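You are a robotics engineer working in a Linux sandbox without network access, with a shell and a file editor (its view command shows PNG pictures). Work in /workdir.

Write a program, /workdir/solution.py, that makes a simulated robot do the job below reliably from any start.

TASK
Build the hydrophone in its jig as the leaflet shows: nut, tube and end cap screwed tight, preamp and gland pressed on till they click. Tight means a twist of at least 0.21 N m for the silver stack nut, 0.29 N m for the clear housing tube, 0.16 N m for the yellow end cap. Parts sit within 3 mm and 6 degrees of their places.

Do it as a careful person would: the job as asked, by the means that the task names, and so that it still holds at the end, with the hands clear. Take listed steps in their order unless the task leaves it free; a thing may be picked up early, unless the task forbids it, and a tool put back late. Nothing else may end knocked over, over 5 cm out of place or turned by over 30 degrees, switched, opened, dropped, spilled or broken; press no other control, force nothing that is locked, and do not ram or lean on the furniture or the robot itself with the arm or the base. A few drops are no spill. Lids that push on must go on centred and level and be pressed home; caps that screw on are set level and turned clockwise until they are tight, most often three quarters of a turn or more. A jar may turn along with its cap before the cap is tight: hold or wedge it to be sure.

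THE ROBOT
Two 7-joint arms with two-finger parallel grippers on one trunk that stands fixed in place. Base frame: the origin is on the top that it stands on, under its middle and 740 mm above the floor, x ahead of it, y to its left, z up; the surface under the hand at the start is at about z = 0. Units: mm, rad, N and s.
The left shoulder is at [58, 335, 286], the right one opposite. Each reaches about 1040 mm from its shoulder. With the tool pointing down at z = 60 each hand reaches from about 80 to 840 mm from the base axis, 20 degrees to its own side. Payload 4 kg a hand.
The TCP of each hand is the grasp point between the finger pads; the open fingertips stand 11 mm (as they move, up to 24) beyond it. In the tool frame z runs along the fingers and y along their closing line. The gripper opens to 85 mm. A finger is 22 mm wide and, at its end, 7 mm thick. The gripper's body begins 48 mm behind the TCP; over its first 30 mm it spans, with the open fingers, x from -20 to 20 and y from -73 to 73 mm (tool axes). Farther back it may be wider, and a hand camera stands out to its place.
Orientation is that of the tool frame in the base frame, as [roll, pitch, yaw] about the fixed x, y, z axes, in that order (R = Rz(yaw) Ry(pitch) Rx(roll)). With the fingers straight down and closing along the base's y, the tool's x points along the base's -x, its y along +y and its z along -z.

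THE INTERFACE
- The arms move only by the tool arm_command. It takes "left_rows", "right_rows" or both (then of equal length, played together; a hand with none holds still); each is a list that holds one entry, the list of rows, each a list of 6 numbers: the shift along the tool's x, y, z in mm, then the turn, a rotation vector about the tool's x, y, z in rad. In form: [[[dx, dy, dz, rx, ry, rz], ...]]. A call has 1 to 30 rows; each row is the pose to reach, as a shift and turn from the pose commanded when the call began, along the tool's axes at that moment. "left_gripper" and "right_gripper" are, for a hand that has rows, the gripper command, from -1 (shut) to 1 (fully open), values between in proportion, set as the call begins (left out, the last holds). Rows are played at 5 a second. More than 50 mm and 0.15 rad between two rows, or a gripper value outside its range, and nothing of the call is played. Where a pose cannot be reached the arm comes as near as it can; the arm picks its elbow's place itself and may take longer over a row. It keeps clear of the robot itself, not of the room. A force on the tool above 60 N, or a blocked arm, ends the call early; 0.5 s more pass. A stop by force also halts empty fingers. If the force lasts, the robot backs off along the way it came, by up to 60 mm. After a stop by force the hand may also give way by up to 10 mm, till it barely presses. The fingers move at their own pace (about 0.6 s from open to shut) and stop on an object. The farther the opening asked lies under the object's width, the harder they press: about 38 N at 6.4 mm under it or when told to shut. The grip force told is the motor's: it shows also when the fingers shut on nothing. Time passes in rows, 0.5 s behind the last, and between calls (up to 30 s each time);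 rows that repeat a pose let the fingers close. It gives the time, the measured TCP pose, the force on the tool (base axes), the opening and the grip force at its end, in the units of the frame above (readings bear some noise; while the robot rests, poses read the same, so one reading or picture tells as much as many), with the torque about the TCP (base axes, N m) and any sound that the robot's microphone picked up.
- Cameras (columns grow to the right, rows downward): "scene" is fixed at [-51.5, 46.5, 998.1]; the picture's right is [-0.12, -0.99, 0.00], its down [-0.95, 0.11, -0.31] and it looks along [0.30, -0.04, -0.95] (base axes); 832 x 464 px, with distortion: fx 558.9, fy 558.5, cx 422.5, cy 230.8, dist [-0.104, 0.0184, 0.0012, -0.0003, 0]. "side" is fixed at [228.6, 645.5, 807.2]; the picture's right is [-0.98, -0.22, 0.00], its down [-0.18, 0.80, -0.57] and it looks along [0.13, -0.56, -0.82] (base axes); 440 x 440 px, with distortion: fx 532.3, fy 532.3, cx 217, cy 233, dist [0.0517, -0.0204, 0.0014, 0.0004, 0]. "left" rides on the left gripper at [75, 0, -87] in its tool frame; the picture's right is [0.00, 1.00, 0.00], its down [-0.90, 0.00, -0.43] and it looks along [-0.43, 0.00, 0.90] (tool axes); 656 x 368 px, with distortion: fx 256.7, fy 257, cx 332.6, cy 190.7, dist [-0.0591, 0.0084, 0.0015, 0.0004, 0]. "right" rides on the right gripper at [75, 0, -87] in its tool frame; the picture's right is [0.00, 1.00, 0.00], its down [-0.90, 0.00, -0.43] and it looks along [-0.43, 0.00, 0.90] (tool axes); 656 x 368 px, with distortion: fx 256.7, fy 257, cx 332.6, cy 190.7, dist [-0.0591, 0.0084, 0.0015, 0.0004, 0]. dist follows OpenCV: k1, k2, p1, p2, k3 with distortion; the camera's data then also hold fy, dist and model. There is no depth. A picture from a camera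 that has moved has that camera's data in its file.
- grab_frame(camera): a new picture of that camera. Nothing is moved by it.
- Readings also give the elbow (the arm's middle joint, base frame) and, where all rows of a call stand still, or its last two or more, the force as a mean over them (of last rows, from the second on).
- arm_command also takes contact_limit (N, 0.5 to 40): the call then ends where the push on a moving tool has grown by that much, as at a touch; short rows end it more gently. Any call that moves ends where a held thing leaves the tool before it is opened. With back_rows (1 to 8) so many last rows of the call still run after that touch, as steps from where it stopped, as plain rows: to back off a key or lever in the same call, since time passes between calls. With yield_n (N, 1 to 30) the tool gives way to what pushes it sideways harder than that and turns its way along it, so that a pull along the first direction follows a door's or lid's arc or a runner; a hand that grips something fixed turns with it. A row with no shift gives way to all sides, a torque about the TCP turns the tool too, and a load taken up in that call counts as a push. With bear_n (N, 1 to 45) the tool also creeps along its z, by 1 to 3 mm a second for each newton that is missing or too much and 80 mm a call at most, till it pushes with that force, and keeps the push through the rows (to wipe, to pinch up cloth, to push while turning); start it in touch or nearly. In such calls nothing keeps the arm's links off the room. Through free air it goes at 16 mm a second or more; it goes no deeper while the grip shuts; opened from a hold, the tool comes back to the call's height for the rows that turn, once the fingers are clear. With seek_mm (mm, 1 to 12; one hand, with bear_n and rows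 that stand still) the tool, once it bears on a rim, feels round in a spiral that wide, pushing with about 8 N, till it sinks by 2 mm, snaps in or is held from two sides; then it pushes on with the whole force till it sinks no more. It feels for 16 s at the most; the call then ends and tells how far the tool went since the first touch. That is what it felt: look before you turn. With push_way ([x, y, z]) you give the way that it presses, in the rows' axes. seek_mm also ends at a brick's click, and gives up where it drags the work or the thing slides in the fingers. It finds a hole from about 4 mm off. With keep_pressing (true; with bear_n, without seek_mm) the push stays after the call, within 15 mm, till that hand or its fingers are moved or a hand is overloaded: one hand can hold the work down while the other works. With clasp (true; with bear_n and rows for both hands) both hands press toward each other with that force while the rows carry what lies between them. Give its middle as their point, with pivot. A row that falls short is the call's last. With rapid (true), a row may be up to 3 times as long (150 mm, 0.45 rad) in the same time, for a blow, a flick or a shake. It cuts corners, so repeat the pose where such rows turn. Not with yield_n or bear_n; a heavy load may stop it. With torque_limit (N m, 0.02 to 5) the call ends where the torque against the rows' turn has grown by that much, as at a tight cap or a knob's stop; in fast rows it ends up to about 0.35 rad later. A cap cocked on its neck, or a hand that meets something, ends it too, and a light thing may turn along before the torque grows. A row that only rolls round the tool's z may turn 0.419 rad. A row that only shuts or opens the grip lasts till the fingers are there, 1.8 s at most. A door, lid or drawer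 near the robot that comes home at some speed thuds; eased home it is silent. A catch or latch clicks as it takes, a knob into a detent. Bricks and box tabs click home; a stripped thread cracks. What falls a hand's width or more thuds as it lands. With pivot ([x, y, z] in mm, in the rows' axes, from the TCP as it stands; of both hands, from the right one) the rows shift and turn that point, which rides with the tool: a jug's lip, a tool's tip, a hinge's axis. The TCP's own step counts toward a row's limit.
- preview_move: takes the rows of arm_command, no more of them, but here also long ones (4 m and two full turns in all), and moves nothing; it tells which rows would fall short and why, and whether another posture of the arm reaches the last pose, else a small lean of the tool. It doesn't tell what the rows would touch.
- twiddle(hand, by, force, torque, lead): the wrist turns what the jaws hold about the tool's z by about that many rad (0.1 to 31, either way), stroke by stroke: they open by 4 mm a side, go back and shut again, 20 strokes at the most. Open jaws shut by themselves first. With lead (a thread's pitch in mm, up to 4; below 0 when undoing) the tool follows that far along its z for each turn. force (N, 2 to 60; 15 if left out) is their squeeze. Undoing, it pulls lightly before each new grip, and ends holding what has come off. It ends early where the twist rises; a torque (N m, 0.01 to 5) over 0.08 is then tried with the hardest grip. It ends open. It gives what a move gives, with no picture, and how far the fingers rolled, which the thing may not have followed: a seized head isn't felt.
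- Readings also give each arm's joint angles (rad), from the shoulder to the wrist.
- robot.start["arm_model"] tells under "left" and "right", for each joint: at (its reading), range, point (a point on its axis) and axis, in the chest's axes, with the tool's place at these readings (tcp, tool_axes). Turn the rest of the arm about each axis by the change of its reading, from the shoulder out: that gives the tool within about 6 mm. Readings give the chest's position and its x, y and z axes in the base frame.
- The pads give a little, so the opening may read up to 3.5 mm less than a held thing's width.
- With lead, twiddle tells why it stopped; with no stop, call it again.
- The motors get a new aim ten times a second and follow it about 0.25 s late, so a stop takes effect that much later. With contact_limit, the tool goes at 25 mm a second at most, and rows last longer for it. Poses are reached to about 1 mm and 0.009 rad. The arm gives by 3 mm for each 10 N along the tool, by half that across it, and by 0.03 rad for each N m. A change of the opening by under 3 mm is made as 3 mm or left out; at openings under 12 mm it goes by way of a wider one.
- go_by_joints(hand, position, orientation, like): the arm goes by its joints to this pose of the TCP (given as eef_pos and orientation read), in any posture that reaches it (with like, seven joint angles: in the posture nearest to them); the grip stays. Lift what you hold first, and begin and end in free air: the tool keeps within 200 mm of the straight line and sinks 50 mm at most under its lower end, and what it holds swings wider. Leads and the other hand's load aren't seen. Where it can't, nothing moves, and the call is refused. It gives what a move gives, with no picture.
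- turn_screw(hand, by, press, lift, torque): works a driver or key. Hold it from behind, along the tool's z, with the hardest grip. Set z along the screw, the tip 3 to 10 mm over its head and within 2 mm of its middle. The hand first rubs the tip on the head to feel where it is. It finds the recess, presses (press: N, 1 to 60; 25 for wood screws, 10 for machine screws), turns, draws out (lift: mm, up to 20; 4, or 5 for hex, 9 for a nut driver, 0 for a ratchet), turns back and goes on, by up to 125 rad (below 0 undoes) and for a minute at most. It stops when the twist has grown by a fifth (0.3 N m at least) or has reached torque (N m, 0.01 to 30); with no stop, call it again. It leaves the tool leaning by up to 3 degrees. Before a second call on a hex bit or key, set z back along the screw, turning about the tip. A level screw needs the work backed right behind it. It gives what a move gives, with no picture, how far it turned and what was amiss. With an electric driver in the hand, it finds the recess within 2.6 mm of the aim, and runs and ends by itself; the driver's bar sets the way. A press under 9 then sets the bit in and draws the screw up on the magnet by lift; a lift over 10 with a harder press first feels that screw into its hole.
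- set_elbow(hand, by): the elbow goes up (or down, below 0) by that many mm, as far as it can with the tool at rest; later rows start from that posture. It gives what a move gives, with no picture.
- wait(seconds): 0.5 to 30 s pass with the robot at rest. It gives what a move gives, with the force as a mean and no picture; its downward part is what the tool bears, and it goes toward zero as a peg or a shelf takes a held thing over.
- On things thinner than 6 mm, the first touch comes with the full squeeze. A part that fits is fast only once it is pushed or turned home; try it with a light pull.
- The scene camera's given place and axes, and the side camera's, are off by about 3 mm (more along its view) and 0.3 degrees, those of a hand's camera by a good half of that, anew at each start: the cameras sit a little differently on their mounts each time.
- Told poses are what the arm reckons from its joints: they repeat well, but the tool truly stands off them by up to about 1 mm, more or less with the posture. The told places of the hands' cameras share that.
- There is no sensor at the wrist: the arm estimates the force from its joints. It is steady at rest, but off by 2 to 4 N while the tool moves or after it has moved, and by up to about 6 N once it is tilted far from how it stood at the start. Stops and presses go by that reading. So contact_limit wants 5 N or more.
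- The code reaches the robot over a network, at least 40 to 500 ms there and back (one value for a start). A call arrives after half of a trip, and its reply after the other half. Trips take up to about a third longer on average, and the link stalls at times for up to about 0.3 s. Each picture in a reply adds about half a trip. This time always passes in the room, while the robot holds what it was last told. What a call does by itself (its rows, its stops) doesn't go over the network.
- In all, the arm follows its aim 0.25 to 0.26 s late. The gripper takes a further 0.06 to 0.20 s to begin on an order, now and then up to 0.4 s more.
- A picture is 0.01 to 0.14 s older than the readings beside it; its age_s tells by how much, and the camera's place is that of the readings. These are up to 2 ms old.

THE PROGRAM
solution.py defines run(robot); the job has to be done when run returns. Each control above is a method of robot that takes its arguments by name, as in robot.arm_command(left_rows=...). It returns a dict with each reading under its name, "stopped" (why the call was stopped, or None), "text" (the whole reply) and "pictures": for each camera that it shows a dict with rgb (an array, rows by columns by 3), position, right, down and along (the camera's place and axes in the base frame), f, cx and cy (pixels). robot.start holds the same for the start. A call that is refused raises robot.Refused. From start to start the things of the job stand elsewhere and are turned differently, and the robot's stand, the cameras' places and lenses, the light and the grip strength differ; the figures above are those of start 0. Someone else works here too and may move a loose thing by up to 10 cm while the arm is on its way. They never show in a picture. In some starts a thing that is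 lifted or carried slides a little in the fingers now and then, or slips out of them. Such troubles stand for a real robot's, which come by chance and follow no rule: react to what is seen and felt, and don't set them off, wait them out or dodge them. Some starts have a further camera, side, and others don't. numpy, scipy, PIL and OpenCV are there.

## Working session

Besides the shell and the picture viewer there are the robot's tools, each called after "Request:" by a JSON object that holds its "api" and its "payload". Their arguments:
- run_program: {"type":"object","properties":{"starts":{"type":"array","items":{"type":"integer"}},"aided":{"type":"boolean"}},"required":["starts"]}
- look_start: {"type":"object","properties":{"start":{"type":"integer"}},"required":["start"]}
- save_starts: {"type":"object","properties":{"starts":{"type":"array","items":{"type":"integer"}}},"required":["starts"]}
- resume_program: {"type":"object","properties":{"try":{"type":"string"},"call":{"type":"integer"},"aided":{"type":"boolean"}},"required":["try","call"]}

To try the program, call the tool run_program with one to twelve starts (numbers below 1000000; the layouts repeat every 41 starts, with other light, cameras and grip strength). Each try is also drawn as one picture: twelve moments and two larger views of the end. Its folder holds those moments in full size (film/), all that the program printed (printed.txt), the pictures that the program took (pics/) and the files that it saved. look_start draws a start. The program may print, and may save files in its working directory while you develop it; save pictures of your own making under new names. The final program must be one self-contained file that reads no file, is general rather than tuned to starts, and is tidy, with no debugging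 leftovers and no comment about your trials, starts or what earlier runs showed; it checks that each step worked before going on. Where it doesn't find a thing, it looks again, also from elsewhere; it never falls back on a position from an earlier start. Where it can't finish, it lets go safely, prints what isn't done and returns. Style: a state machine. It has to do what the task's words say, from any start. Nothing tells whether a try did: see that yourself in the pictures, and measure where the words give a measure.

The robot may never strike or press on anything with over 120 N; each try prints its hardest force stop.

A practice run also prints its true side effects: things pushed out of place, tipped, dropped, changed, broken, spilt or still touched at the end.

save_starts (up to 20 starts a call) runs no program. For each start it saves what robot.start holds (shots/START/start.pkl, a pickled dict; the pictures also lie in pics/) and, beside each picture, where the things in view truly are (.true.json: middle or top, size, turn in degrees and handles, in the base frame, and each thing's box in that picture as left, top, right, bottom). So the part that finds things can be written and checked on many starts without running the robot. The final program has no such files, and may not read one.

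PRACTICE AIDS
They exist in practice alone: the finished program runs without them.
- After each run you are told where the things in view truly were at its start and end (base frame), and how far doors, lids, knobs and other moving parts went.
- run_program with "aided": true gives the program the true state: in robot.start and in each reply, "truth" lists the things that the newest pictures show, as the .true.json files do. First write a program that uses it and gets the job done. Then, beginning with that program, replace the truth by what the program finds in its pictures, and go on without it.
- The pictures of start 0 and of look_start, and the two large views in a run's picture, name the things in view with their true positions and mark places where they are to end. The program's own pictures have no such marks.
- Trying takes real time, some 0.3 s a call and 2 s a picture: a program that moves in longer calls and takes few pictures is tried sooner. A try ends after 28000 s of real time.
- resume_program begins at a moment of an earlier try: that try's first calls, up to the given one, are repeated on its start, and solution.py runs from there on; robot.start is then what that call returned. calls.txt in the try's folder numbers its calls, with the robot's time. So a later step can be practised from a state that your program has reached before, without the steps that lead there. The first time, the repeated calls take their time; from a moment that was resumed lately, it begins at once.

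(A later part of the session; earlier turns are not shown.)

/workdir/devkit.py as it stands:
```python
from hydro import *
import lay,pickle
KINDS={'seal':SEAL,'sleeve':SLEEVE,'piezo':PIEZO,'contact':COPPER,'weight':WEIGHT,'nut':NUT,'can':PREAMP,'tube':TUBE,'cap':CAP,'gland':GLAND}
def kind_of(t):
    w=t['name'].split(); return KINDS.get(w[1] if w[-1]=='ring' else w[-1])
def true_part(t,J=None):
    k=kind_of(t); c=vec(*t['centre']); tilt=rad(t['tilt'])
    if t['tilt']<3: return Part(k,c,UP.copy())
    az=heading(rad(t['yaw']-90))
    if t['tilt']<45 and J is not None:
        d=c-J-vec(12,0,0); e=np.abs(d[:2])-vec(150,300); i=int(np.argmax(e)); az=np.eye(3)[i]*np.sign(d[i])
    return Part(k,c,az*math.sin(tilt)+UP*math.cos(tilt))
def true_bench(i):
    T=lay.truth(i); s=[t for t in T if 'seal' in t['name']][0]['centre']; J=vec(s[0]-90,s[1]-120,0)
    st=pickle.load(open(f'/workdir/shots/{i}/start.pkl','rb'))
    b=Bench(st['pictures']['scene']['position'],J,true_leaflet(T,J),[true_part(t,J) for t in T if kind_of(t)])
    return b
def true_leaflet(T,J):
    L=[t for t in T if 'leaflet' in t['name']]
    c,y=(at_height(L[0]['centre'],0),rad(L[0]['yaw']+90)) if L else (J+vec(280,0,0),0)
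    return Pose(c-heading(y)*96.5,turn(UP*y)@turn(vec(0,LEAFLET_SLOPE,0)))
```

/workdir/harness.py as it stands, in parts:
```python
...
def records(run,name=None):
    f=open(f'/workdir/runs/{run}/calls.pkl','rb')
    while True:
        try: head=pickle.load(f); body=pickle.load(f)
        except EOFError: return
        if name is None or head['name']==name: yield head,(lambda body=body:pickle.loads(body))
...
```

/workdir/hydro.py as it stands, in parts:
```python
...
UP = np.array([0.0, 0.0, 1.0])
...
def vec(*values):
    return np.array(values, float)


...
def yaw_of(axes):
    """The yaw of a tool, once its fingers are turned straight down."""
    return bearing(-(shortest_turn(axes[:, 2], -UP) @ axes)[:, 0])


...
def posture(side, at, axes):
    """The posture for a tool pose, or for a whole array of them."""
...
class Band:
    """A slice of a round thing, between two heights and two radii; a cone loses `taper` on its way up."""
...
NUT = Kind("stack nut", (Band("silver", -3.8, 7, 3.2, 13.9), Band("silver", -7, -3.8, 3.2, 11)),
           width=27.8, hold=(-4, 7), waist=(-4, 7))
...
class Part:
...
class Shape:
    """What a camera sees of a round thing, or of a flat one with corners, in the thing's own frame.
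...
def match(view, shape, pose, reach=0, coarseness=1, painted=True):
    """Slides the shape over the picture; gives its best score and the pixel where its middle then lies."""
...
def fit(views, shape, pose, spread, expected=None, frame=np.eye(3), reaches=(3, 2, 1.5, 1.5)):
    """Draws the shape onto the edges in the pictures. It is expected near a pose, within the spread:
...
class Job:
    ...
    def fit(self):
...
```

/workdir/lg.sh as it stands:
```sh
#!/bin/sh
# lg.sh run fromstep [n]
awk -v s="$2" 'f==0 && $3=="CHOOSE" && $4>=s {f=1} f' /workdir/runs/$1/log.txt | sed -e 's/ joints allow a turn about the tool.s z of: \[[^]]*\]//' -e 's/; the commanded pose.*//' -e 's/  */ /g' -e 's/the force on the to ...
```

View /workdir/v/a.png

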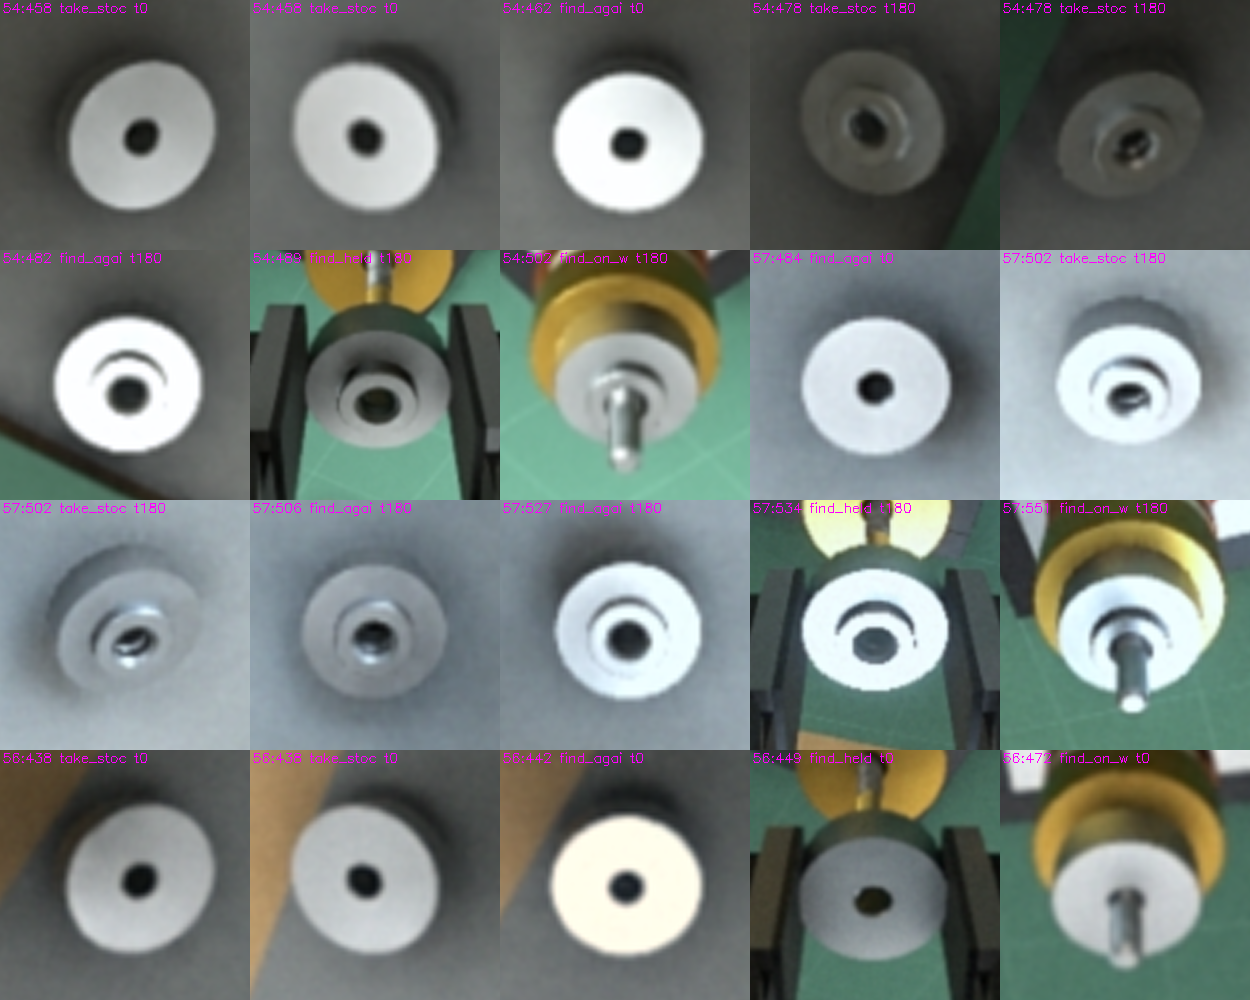

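```bash
cd /workdir; export OMP_NUM_THREADS=1; cat > t/x.py <<'E'
from harness import *; from rig import *
from scipy.optimize import minimize
data={0:[],180:[]}
for run in ('032_start54','032_start57','032_start56','032_start55','032_start59'):
  for head,load in records(run):
    if head['done']!=10 or head['name'] not in('find_again','find_held'): continue
    a=load(); t=[t for t in head['truth'] if kind_of(t) is NUT][0]
    if t['tilt'] in(0,1,179,180): data[180*(t['tilt']>90)].append((a[0],Part(NUT,vec(*t['centre']),UP*(1 if t['tilt']<90 else -1))))
def sc(p,which):
    sh=Shape((Band('silver',p[0],7,p[1],p[2]),Band('silver',-7,p[0],p[3],p[4]))); out=[]
    for v,q in data[which]:
        pose=fit([v],sh,q.pose,vec(2,2,.5,1e-3,1e-3,1e-3)); out.append(match(v,sh,pose,painted=False)[0])
    return np.mean(out)
p=[-3,3,13.9,4.2,7.2]
for i,vals,w in((4,np.arange(6.2,8.3,.3),180),(3,np.arange(3.4,5,.2),180),(0,np.arange(-4.5,-1.9,.5),180),(1,np.arange(2.6,3.7,.2),0),(2,np.arange(13.5,14.4,.2),0),(4,np.arange(6.2,8.3,.3),180)):
    s=[]
    for x in vals: p[i]=x; s.append(sc(p,w))
    p[i]=vals[np.argmax(s)]; print(i,np.round(vals,1),np.round(s,2))
print(p)
E
python - < t/x.py; ./lg.sh 032_start41 10 40 200 | grep -v -E "RECOVER|set_elbow|CHOOSE" | head -24;  ./lg.sh 032_start58 10 200 200 | grep -B7 -A8 "upper arm" | head -30
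```

```text
4 [6.2 6.5 6.8 7.1 7.4 7.7 8.  8.3] [0.4  0.44 0.46 0.47 0.46 0.41 0.38 0.38]
3 [3.4 3.6 3.8 4.  4.2 4.4 4.6 4.8] [0.49 0.49 0.49 0.48 0.47 0.45 0.45 0.42]
0 [-4.5 -4.  -3.5 -3.  -2.5 -2. ] [0.4  0.45 0.47 0.49 0.49 0.4 ]
1 [2.6 2.8 3.  3.2 3.4 3.6] [0.59 0.6  0.59 0.58 0.54 0.53]
2 [13.5 13.7 13.9 14.1 14.3] [0.51 0.58 0.6  0.55 0.45]
4 [6.2 6.5 6.8 7.1 7.4 7.7 8.  8.3] [0.43 0.46 0.49 0.48 0.49 0.48 0.43 0.42]
[np.float64(-3.0), np.float64(2.8000000000000003), np.float64(13.899999999999999), np.float64(3.6), np.float64(6.8)]
[515 999] LOOK 10 r cpu 105
[524 1015] take_stock stack nut [ 175.2 -140.3 15.8] ax [0. 0. 1.] true [175.0, -140.0, 16.0] tilt 0 err [ 0.2 -0.3 -0.2] 0.65; pream 0.38
[524 1015] PICK 10 l cpu 107
[528 1018] find_again shift [-0.2 0. -0. ] true [175.0, -140.0, 16.0] tilt 0 err [ 0. -0.3 -0.2] sc 0.59
[532 1028] FIT 10 l cpu 107
[535 1032] arm_command {} p [259.2, -11.8, 211.3] F [-1.2, 0.3, -0.6] Mz 0.03 w 41.2 q7 -2.166 | left heard: thud
[536 1034] INJECT stack nut FIT [259. -12. 211.]
[536 1034] TROUBLE injected drop of stack nut
[537 1035] SEARCH 10 l cpu 107
[540 1039] LOOK 10 r cpu 108
[547 1049] take_stock stack nut [236.7 -78.1 15.6] ax [-0. -0. -1.] true [236.0, -78.0, 16.0] tilt 180 err [ 0.7 -0.1 -0.4] 0.36
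[547 1049] PICK 10 r cpu 110
[551 1054] find_again shift [ 0.6 -0.2 -0. ] true [236.0, -78.0, 16.0] tilt 180 err [ 1.2 -0.3 -0.4] sc 0.38
[555 1065] STAGE 10 r cpu 111
[558 1070] find_held change [0.2 0. 0.6] 1.5deg true [415.0, -50.0, 102.0] tilt 90 err [ 0.5 -0.4 0.5] sc 0.09
[561 1079] arm_command {} p [415.4, -29.4, 32.1] F [2.0, -5.2, 1.2] Mz -0.46 w 27.9 q7 -2.496 | right stopped in row 9 (right hand): touch
[563 1082] LOOK 10 r cpu 112
[569 1089] take_stock end c 0.73; stack nut [419.7 -52.7 23.7] ax [-0.01 1. -0.03] true [419.0, -49.0, 23.0] tilt 90 err [ 0.7 -3.7 0.7] 0.23
[569 1089] PICK 10 r cpu 113
[573 1096] find_again None
[573 1096] TROUBLE the stack nut has moved
[574 1098] LOOK 10 r cpu 113
[580 1109] take_stock end c 0.73
[580 1109] TROUBLE the stack nut is not where it was seen
[560 1095] twiddle {'by': 8} p [304.3, -39.9, 121.4] F [-0.6, 0.5, -0.6] Mz -0.16 w 41.2 q7 -2.018 | fingers rolled: 1.152 strokes: 3 stopped: the twist at the wrist rose to the torque asked for
[562 1097] CHECK 10 r cpu 119
[565 1098] find_on_work stack nut [304.8 -39.5 102.6] ax [-0.02 0.02 1. ] true [305.0, -40.0, 101.0] tilt 0 err [-0.2 0.5 1.6] sc 0.60
[565 1098] CHOOSE 11 r cpu 120
[565 1098] LOOK 11 r cpu 120
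[571 1104] take_stock preamp [ 184.4 -383.7 8.9] ax [0. 0. 1.] true [185.0, -385.0, 9.0] tilt 0 err [-0.6 1.3 -0.1] 0.30
[571 1104] PICK 11 r cpu 121
[573 1108] arm_command {} p [193.4, -444.6, 108.7] F [-1.5, 0.9, -1.4] Mz -0.24 w 84.8 q7 -0.909 | right the right upper arm leant on something, up to 67 N hardest press of base, trunk or arm so far: 
[573 1108] TROUBLE stopped in row 4 (right hand): the arm was blocked (upper arm on something outside)
[573 1108] RECOVER 11 r cpu 121
[573 1108] CHOOSE 11 r cpu 121
[573 1108] LOOK 11 r cpu 121
[576 1113] set_elbow {'by': 53.928091538241915} p [188.7, -292.8, 162.3] F [-1.6, -0.1, 0.6] Mz 0.01 w 84.8 q7 -0.262 | hardest press of base, trunk or arm so far: 48 N
[580 1116] take_stock preamp [ 184.4 -384.5 9.3] ax [0. 0. 1.] true [185.0, -385.0, 9.0] tilt 0 err [-0.6 0.5 0.3] 0.50
[580 1116] PICK 11 r cpu 122
[584 1119] find_again shift [-0.6 0.5 -0. ] true [185.0, -385.0, 9.0] tilt 0 err [-1.2 1. 0.3] sc 0.50
[588 1129] STAGE 11 r cpu 123
```

```bash
cd /workdir; ./lg.sh 032_start58 13 200 200 | grep -v -E "RECOVER|CHOOSE" | awk '/preview/{n++; if(n>6) next} {print}' | head -34; grep -h -A8 INJECT runs/032*/log.txt | grep take_stock | grep -oE "(stack nut|preamp|end cap|cable gland|housing tube|sleeve) \[[^;]*" | sed 's/  */ /g' | cut -c1-140
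```

```text
[708 1373] LOOK 13 l cpu 134
[716 1385] take_stock end cap [ 403.9 -188.3 19.3] ax [0. 0. 1.] true [404.0, -189.0, 19.0] tilt 0 err [-0.1 0.7 0.3] 0.58
[716 1385] PICK 13 r cpu 135
[720 1387] find_again shift [-0.1 0. -0. ] true [404.0, -189.0, 19.0] tilt 0 err [-0.2 0.7 0.3] sc 0.77
[726 1398] INJECT end cap PICK [ 404. -188. 106.]
[726 1398] TROUBLE injected drop of end cap
[727 1398] SEARCH 13 r cpu 136
[730 1401] LOOK 13 r cpu 136
[733 1408] set_elbow {'by': 50.85811645513786} p [332.6, -147.5, 121.5] F [-0.2, 0.8, -0.1] Mz -0.18 w 85.2 q7 -0.518 | hardest press of base, trunk or arm so far: 48 N
[737 1411] take_stock end cap [ 403.9 -188.8 19.4] ax [0. 0. 1.] true [404.0, -189.0, 19.0] tilt 0 err [-0.1 0.2 0.4] 0.71; cable 0.53
[737 1411] PICK 13 r cpu 137
[741 1413] find_again shift [-0.2 0.3 -0. ] true [404.0, -189.0, 19.0] tilt 0 err [-0.2 0.5 0.4] sc 0.72
[745 1421] FIT 13 r cpu 137
[746 1421] preview: right hand would fall short: row 8 (row 8: joint 1 at its end (1 is at the shoulder); short by 31.0 mm and 0.017 rad; another posture of the arm reach
[747 1421] preview: right hand would fall short: row 9 (row 9: joint 1 at its end (1 is at the shoulder); short by 29.0 mm and 0.0 rad; another posture of the arm reaches
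[748 1421] preview: right hand would fall short: row 11 (row 11: joint 1 at its end (1 is at the shoulder); short by 29.0 mm and 0.0 rad; another posture of the arm reach
[751 1424] preview: right hand would fall short: row 6 (row 6: joint 1 at its end (1 is at the shoulder); short by 9.0 mm and 0.035 rad; another posture of the arm reache
[752 1424] preview: right hand would fall short: row 6 (row 6: joint 1 at its end (1 is at the shoulder); short by 10.0 mm and 0.035 rad; another posture of the arm reach
[753 1424] preview: right hand would fall short: row 8 (row 8: joint 1 at its end (1 is at the shoulder); short by 33.0 mm and 0.0 rad; another posture of the arm reaches
[809 1433] TROUBLE there is no way to the work with the end cap
[810 1434] STAGE 13 r cpu 139
[813 1442] set_elbow {'by': 177.12781749301678} p [416.0, -120.7, 105.5] F [1.2, 0.6, -2.0] Mz -0.06 w 58.0 q7 0.689 | right hand out of reach, approached as far as the arm can: row 1 hardest press of
[814 1442] find_held change [-0.1 0.2 0.6] 0.9deg true [416.0, -120.0, 92.0] tilt 0 err [ 0.1 -0.3 0.2] sc 0.60
[817 1449] arm_command {} p [415.6, -120.1, 32.4] F [0.4, 0.6, 1.3] Mz 0.03 w 58.0 q7 0.387 | right hardest press of base, trunk or arm so far: 48 N stopped in row 9 (right hand): touch
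[819 1452] LOOK 13 r cpu 139
[846 1466] set_elbow {'by': 107.21783576921882} p [435.1, -108.6, 127.7] F [-1.1, -0.7, -0.5] Mz 0.08 w 84.8 q7 -0.688 | right hand out of reach, approached as far as the arm can: row 1 hardest press 
[850 1471] set_elbow {'by': 102.49481178972042} p [416.4, -188.4, 128.2] F [-1.3, -0.2, -1.2] Mz -0.09 w 84.8 q7 -0.518 | hardest press of base, trunk or arm so far: 48 N
[851 1471] take_stock end cap [ 415.2 -120. 19.1] ax [0. 0. 1.] true [416.0, -120.0, 19.0] tilt 0 err [-0.8 0. 0.1] 0.55
[851 1471] PICK 13 r cpu 141
[855 1473] find_again shift [-0.4 0.4 -0. ] true [416.0, -120.0, 19.0] tilt 0 err [-1.2 0.4 0.1] sc 0.73
[859 1481] FIT 13 r cpu 141
[923 1494] TROUBLE there is no way to the work with the end cap
[924 1495] STAGE 13 r cpu 143
[927 1503] set_elbow {'by': 137.2194523570571} p [416.1, -120.2, 105.2] F [0.2, 1.2, -0.3] Mz -0.14 w 57.2 q7 0.696 | right hand out of reach, approached as far as the arm can: row 1 hardest press of 
stack nut [236.7 -78.1 15.6] ax [-0. -0. -1.] true [236.0, -78.0, 16.0] tilt 180 err [ 0.7 -0.1 -0.4] 0.36
sleeve [317.5 338.7 22.6] ax [0. 0. 1.] true [318.0, 339.0, 23.0] tilt 0 err [-0.5 -0.3 -0.4] 0.56
stack nut [ 362. -201.6 16. ] ax [0. 0. 1.] true [362.0, -201.0, 16.0] tilt 0 err [ 0. -0.6 -0. ] 0.61
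cable gland [416.6 73.7 18.7] ax [-0.84 -0.55 0.04] true [417.0, 74.0, 19.0] tilt 90 err [-0.4 -0.3 -0.3] 0.49
sleeve [ 354.9 -316.9 31.6] ax [0. 0. 1.] true [356.0, -317.0, 32.0] tilt 0 err [-1.1 0.1 -0.4] 0.70
stack nut [ 278.6 -460.5 6.8] ax [0. 0. 1.] true [280.0, -461.0, 7.0] tilt 180 err [-1.4 0.5 -0.2] 0.25
sleeve [229. 193.4 31.4] ax [0. 0. 1.] true [229.0, 192.0, 32.0] tilt 0 err [-0. 1.4 -0.6] 0.62
cable gland [ 344.9 -136.4 18.7] ax [ 0.8 0.6 -0. ] true [345.0, -137.0, 19.0] tilt 90 err [-0.1 0.6 -0.3] 0.64
sleeve [170.8 313.8 22.3] ax [0. 0. 1.] true [171.0, 313.0, 23.0] tilt 0 err [-0.2 0.8 -0.7] 0.59
stack nut [ 96.9 -178.4 6.9] ax [0. 0. 1.] true [97.0, -180.0, 7.0] tilt 180 err [-0.1 1.6 -0.1] 0.24
stack nut [416.1 -26.4 16.4] ax [0. 0. 1.] true [417.0, -27.0, 16.0] tilt 0 err [-0.9 0.6 0.4] 0.64
end cap [ 403.9 -188.8 19.4] ax [0. 0. 1.] true [404.0, -189.0, 19.0] tilt 0 err [-0.1 0.2 0.4] 0.71
sleeve [357.8 86.7 31.1] ax [0. 0. 1.] true [358.0, 87.0, 32.0] tilt 0 err [-0.2 -0.3 -0.9] 0.60
end cap [465.9 -80.4 19.1] ax [0. 0. 1.] true [465.0, -79.0, 19.0] tilt 0 err [ 0.9 -1.4 0.1] 0.73
housing tube [446.3 66. 36.3] ax [ 0.25 0.97 -0.02] true [447.0, 66.0, 36.0] tilt 91 err [-0.7 0. 0.3] 0.65
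preamp [ 275.9 -233.5 18. ] ax [0. 0. 1.] true [276.0, -233.0, 18.0] tilt 0 err [-0.1 -0.5 0. ] 0.58
cable gland [ 492.2 -225.1 19.1] ax [-0.97 0.26 0.04] true [492.0, -225.0, 19.0] tilt 90 err [ 0.2 -0.1 0.1] 0.61
```

```bash
cd /workdir; export OMP_NUM_THREADS=1; cat > t/x.py <<'E'
from harness import *
d=pickle.load(open('shots/0/start.pkl','rb')); m=d['arm_model']
for side in m:
    print(side,{k:(np.round(v,2).tolist() if k!='joints' else '') for k,v in m[side].items()})
    for j in m[side]['joints']: print('  ',j)
f=open('runs/032_start58/states.pkl','rb')
while True:
    try: s=pickle.load(f)
    except EOFError: break
    if 560<s['n']<590:
        v=s['arms']['right'][0]; p=posture('right',v.at,v.axes); print(s['n'],s['state'],v.at.round(),round(math.degrees(yaw_of(v.axes))),v.axes[:,2].round(2),p.elbow.round(),p.joints.round(2),p.slack.round(2))
E
python - < t/x.py; grep -h "upper arm leant" runs/032_start58/log.txt | cut -c1-400; grep -c "leant" runs/03[12]*/log.txt | grep -v ":0"
```

```text
[573 1108]       arm_command {} p [193.4, -444.6, 108.7] F [-1.5, 0.9, -1.4] Mz -0.24 w 84.8 q7 -0.909 | right joints allow a turn about the tool's z of: [2.793, -3.84] the right upper arm leant on something, up to 67 N hardest press of base, trunk or arm so far: 48 N stopped in row 4 (right hand): the arm was blocked (upper arm on something outside); the command
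runs/032_start58/log.txt:1Traceback (most recent call last):
  File "<stdin>", line 4, in <module>
    return _wrapfunc(a, 'round', decimals=decimals, out=out)
    return _wrapit(obj, method, *args, **kwds)
    result = getattr(arr, method)(*args, **kwds)
numpy._core._exceptions._UFuncOutputCastingError: Cannot cast ufunc 'multiply' output from dtype('float64') to dtype('bool') with casting rule 'same_kind'
```

```bash
cd /workdir && ls && wc -l src/* && cat build.sh && cat harness.py && cat solution.py && ls runs 2>/dev/null | tail -5
```

```text
__pycache__
build.sh
collect.py
colours.pkl
devkit.py
devlib.py
exp.py
gt.pkl
harness.py
hydro.py
lay.py
lg.sh
lgn.sh
mont.py
mounts.pkl
pics
rig.py
runs
shotlib.py
shots
solution.py
src
start0
sub.py
t
v
vis.py
   162 src/a_geometry.py
   133 src/b_body.py
   172 src/c_arm.py
   239 src/d_kit.py
   318 src/e_plans.py
   291 src/f_sight.py
   205 src/g_eyes.py
   162 src/h_stock.py
    74 src/i_hands.py
   410 src/j_job.py
  2166 total
#!/bin/sh
cd /workdir && cat src/*.py > hydro.py
"""dev only: runs hydro.Job with logging"""
import os
os.environ['OMP_NUM_THREADS']=os.environ['OPENBLAS_NUM_THREADS']='1'
import sys,time,pickle,copyreg,traceback,resource
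import hydro as H
from hydro import *
from devkit import kind_of,true_part,KINDS
cv2.setNumThreads(1)
np.set_printoptions(suppress=True,linewidth=200)
KN={k.name:k for k in KINDS.values()}
def _kind(n): return KN[n]
copyreg.pickle(Kind,lambda k:(_kind,(k.name,)))
_init=View.__init__
def init(s,picture,camera,white):
    _init(s,picture,camera,white); s.src=(picture,white)
View.__init__=init
def _view(pic,camera,white,clear):
    pic=dict(pic); pic['rgb']=cv2.imdecode(pic.pop('png'),1); v=View(pic,camera,white)
    v.clear=cv2.imdecode(clear,0).astype(np.float32); return v
def red(v):
    pic=dict(v.src[0]); pic['png']=cv2.imencode('.png',pic.pop('rgb'))[1]
    return _view,(pic,v.camera,v.src[1],cv2.imencode('.png',v.clear.astype(np.uint8))[1])
copyreg.pickle(View,red)
def records(run,name=None):
    f=open(f'/workdir/runs/{run}/calls.pkl','rb')
    while True:
        try: head=pickle.load(f); body=pickle.load(f)
        except EOFError: return
        if name is None or head['name']==name: yield head,(lambda body=body:pickle.loads(body))
class Proxy:
    def __init__(s,robot):
        s.robot=robot; s.start=robot.start; s.Refused=robot.Refused; s.n=0; s.t=robot.start.get('t',0); s.truth=[]; s.where={}; s.log=open('log.txt','w',buffering=1)
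    def say(s,*a): print(f'[{s.n} {s.t:.0f}]',*a,file=s.log)
    def __getattr__(s,name):
        def call(**k):
            try: r=getattr(s.robot,name)(**k)
            except s.Refused as e: s.n+=1; s.say('   REFUSED',name,e); raise
            s.n+=1; s.t=r.get('t',s.t)
            if name=='grab_frame': s.truth=r.get('truth') or []
            for t in r.get('truth') or []:
                if kind_of(t) in (TUBE,GLAND):
                    c=vec(*t['centre']); old=s.where.get(t['name'])
                    hands=[vec(*r.get(a+'_eef_pos',[0,0,0])) for a in SIDES]
                    if old is None or np.linalg.norm(c-old)>1.5:
                        s.where[t['name']]=c
                        if old is not None and min(np.linalg.norm(c-h) for h in hands)>60: s.say('   MOVED',t['name'],old,c,t['tilt'],t['yaw'],'hands',*[h.round() for h in hands])
            side=k.get('hand') or ('left' if 'left_rows' in k else 'right')
            extra=[l for l in r['text'].split('\n') if l and not l.startswith(('left_','right_','chest','t:','stops so','picture','truth'))]
            if name in('twiddle','set_elbow') or r.get('stopped') or 'bear_n' in k or 'heard' in r['text']:
                s.say('     ',name,{a:b for a,b in k.items() if a in('bear_n','seek_mm','by')},'p',r.get(side+'_eef_pos'),'F',r.get(side+'_contact_force'),'Mz',r[side+'_moment'][2],'w',r[side+'_width'],'q7',r[side+'_joint angles'][6],'|',' '.join(extra)[:260])
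            if name=='preview_move' and 'fall short' in r['text']: s.say('      preview:',r['text'][:150].replace('\n',' '))
            return r
        return call
def launch(robot,resume=None,stop=None,hook=None,drops=None):
    P=Proxy(robot); t0=time.time(); out=open('calls.pkl','wb'); states=open('states.pkl','wb')
    def true_of(p):
        c=[t for t in P.truth if kind_of(t) is p.kind]
        if not c: return ''
        t=min(c,key=lambda t:np.linalg.norm(t['centre']-p.at)); return f"true {t['centre']} tilt {t['tilt']} err {(p.at-t['centre']).round(1)}"
    def desc(p): return 'None' if p is None else f'{p.kind.name} {p.at.round(1)} ax {p.axis.round(2)} {true_of(p)}'
    def wrap(name,show):
        f=getattr(H,name)
        def g(*a):
            body=pickle.dumps(a) if name!='take_stock' or len(a[1])<3 else pickle.dumps(None)
            r=f(*a); pickle.dump(dict(name=name,n=P.n,truth=P.truth,done=job.bench.done),out); pickle.dump(body,out); out.flush(); P.say('   ',name,show(a,r)); return r
        setattr(H,name,g)
    def sc(v,p): return '' if p is None else f' sc {match(v,shape_of(p.kind),p.pose)[0]:.2f}'
    wrap('take_stock',lambda a,r:'; '.join((desc(p) if len(a)>4 and p.kind is a[4] and np.linalg.norm(p.at-a[2])<50 else p.kind.name[:5])+f' {p.belief:.2f}' for p in r))
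    wrap('find_again',lambda a,r:'None' if r is None else f'shift {(r.at-a[1].at).round(1)} {true_of(r)}'+sc(a[0],r))
    wrap('find_held',lambda a,r:'None' if r is None else f'change {(r.at-a[2].at).round(1)} {math.degrees(angle_between(r.axis,a[2].axis)):.1f}deg {true_of(r.carried_to(a[1]))}'+sc(a[0],r.carried_to(a[1])))
    wrap('find_rod',lambda a,r:f'{r.round(1)} change {(r-a[2]).round(1)}')
    wrap('find_on_work',lambda a,r:desc(r)+sc(a[0],r))
    if 'pictures' not in P.start or 'scene' not in P.start['pictures']:
        P.start=dict(robot.start); P.start.update(robot.wait(seconds=.5)); P.start['pictures']={'scene':{'position':[0,0,900]}}
    job=Job(P); first=State.SURVEY
    if resume:
        f=open(f'/workdir/runs/{resume[0]}/states.pkl','rb')
        while True:
            st=pickle.load(f)
            if st['n']==resume[1]: break
        job.bench.__dict__.update(st['bench']); job.eyes.__dict__.update(st['eyes']); job.__dict__.update(st['job']); job.arm=job.hands.arms[st['side']]
        for s,(aim,op) in st['arms'].items(): job.hands.arms[s].aim,job.hands.arms[s].opening=aim,op
        first=State[st['state']]; P.n=resume[1]
    count=Counter(); now=[None]
    if drops:
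        rng=np.random.default_rng(int(abs(robot.start['pictures']['scene']['position'][0])*10)+drops.get('seed',0)); play=Arm.play; plan={}
        def slipping(arm,poses,opening=None,**o):
            key=(job.bench.done,job.tube_first)
            if job.held is not None and arm is job.arm and opening is None and not o and len(poses)>=4:
                if key not in plan: plan[key]=rng.choice(['lift','carry']) if rng.random()<drops.get(job.kind.name,drops['p']) else None
                if plan[key]==('lift' if now[0]=='PICK' else 'carry'):
                    plan[key]=None; k=min(len(poses)-1,int(rng.integers(2,6)) if now[0]=='PICK' else int(rng.integers(1,len(poses))))
                    play(arm,poses[:k]); play(arm,poses[k:k+3],job.grip_width+14); arm.grip(0)
                    P.say('INJECT',job.kind.name,now[0],arm.pose.at.round()); raise Trouble('injected drop of '+job.kind.name)
            return play(arm,poses,opening,**o)
        Arm.play=slipping
    def state(name,f):
        def g():
            pickle.dump(dict(n=P.n,state=name,bench=job.bench.__dict__,eyes={k:getattr(job.eyes,k) for k in('mounts','whites','fixed')},side=job.arm.side,arms={s:(a.aim,a.opening) for s,a in job.hands.arms.items()},
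                job={k:v for k,v in job.__dict__.items() if k not in('bench','hands','eyes','arm') and not callable(v)}),states); states.flush()
            P.say(name,job.bench.done,job.arm.side[0],f'cpu {time.process_time():.0f}'); count[name]+=1; now[0]=name
            if stop and stop(job,name): return State.END
            if hook: hook(job,name,P)
            try: return f()
            except Trouble as e: P.say('TROUBLE',e); raise
            except Exception: P.say('TROUBLE EXC',traceback.format_exc()); raise
        return g
    for s in State:
        if s is not State.END: setattr(job,s.name.lower(),state(s.name,getattr(job,s.name.lower())))
    if resume: job.survey=lambda:first
    try: job.run()
    except Exception: print(traceback.format_exc()[-900:]); P.say(traceback.format_exc())
    print(f'sim {P.t:.0f} real {time.time()-t0:.0f} cpu {time.process_time():.0f} MB {resource.getrusage(0).ru_maxrss//1024}')
import sys,time; sys.path.insert(0,'/workdir')
from harness import launch
T0=time.time()
def run(robot): launch(robot,stop=lambda job,name: job.troubles>=9 or time.time()-T0>3600,drops={'p':.5,'piezo ring':.15,'contact ring':.25,'housing tube':.25})
032_start56
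032_start57
032_start58
032_start59
032_start60
```

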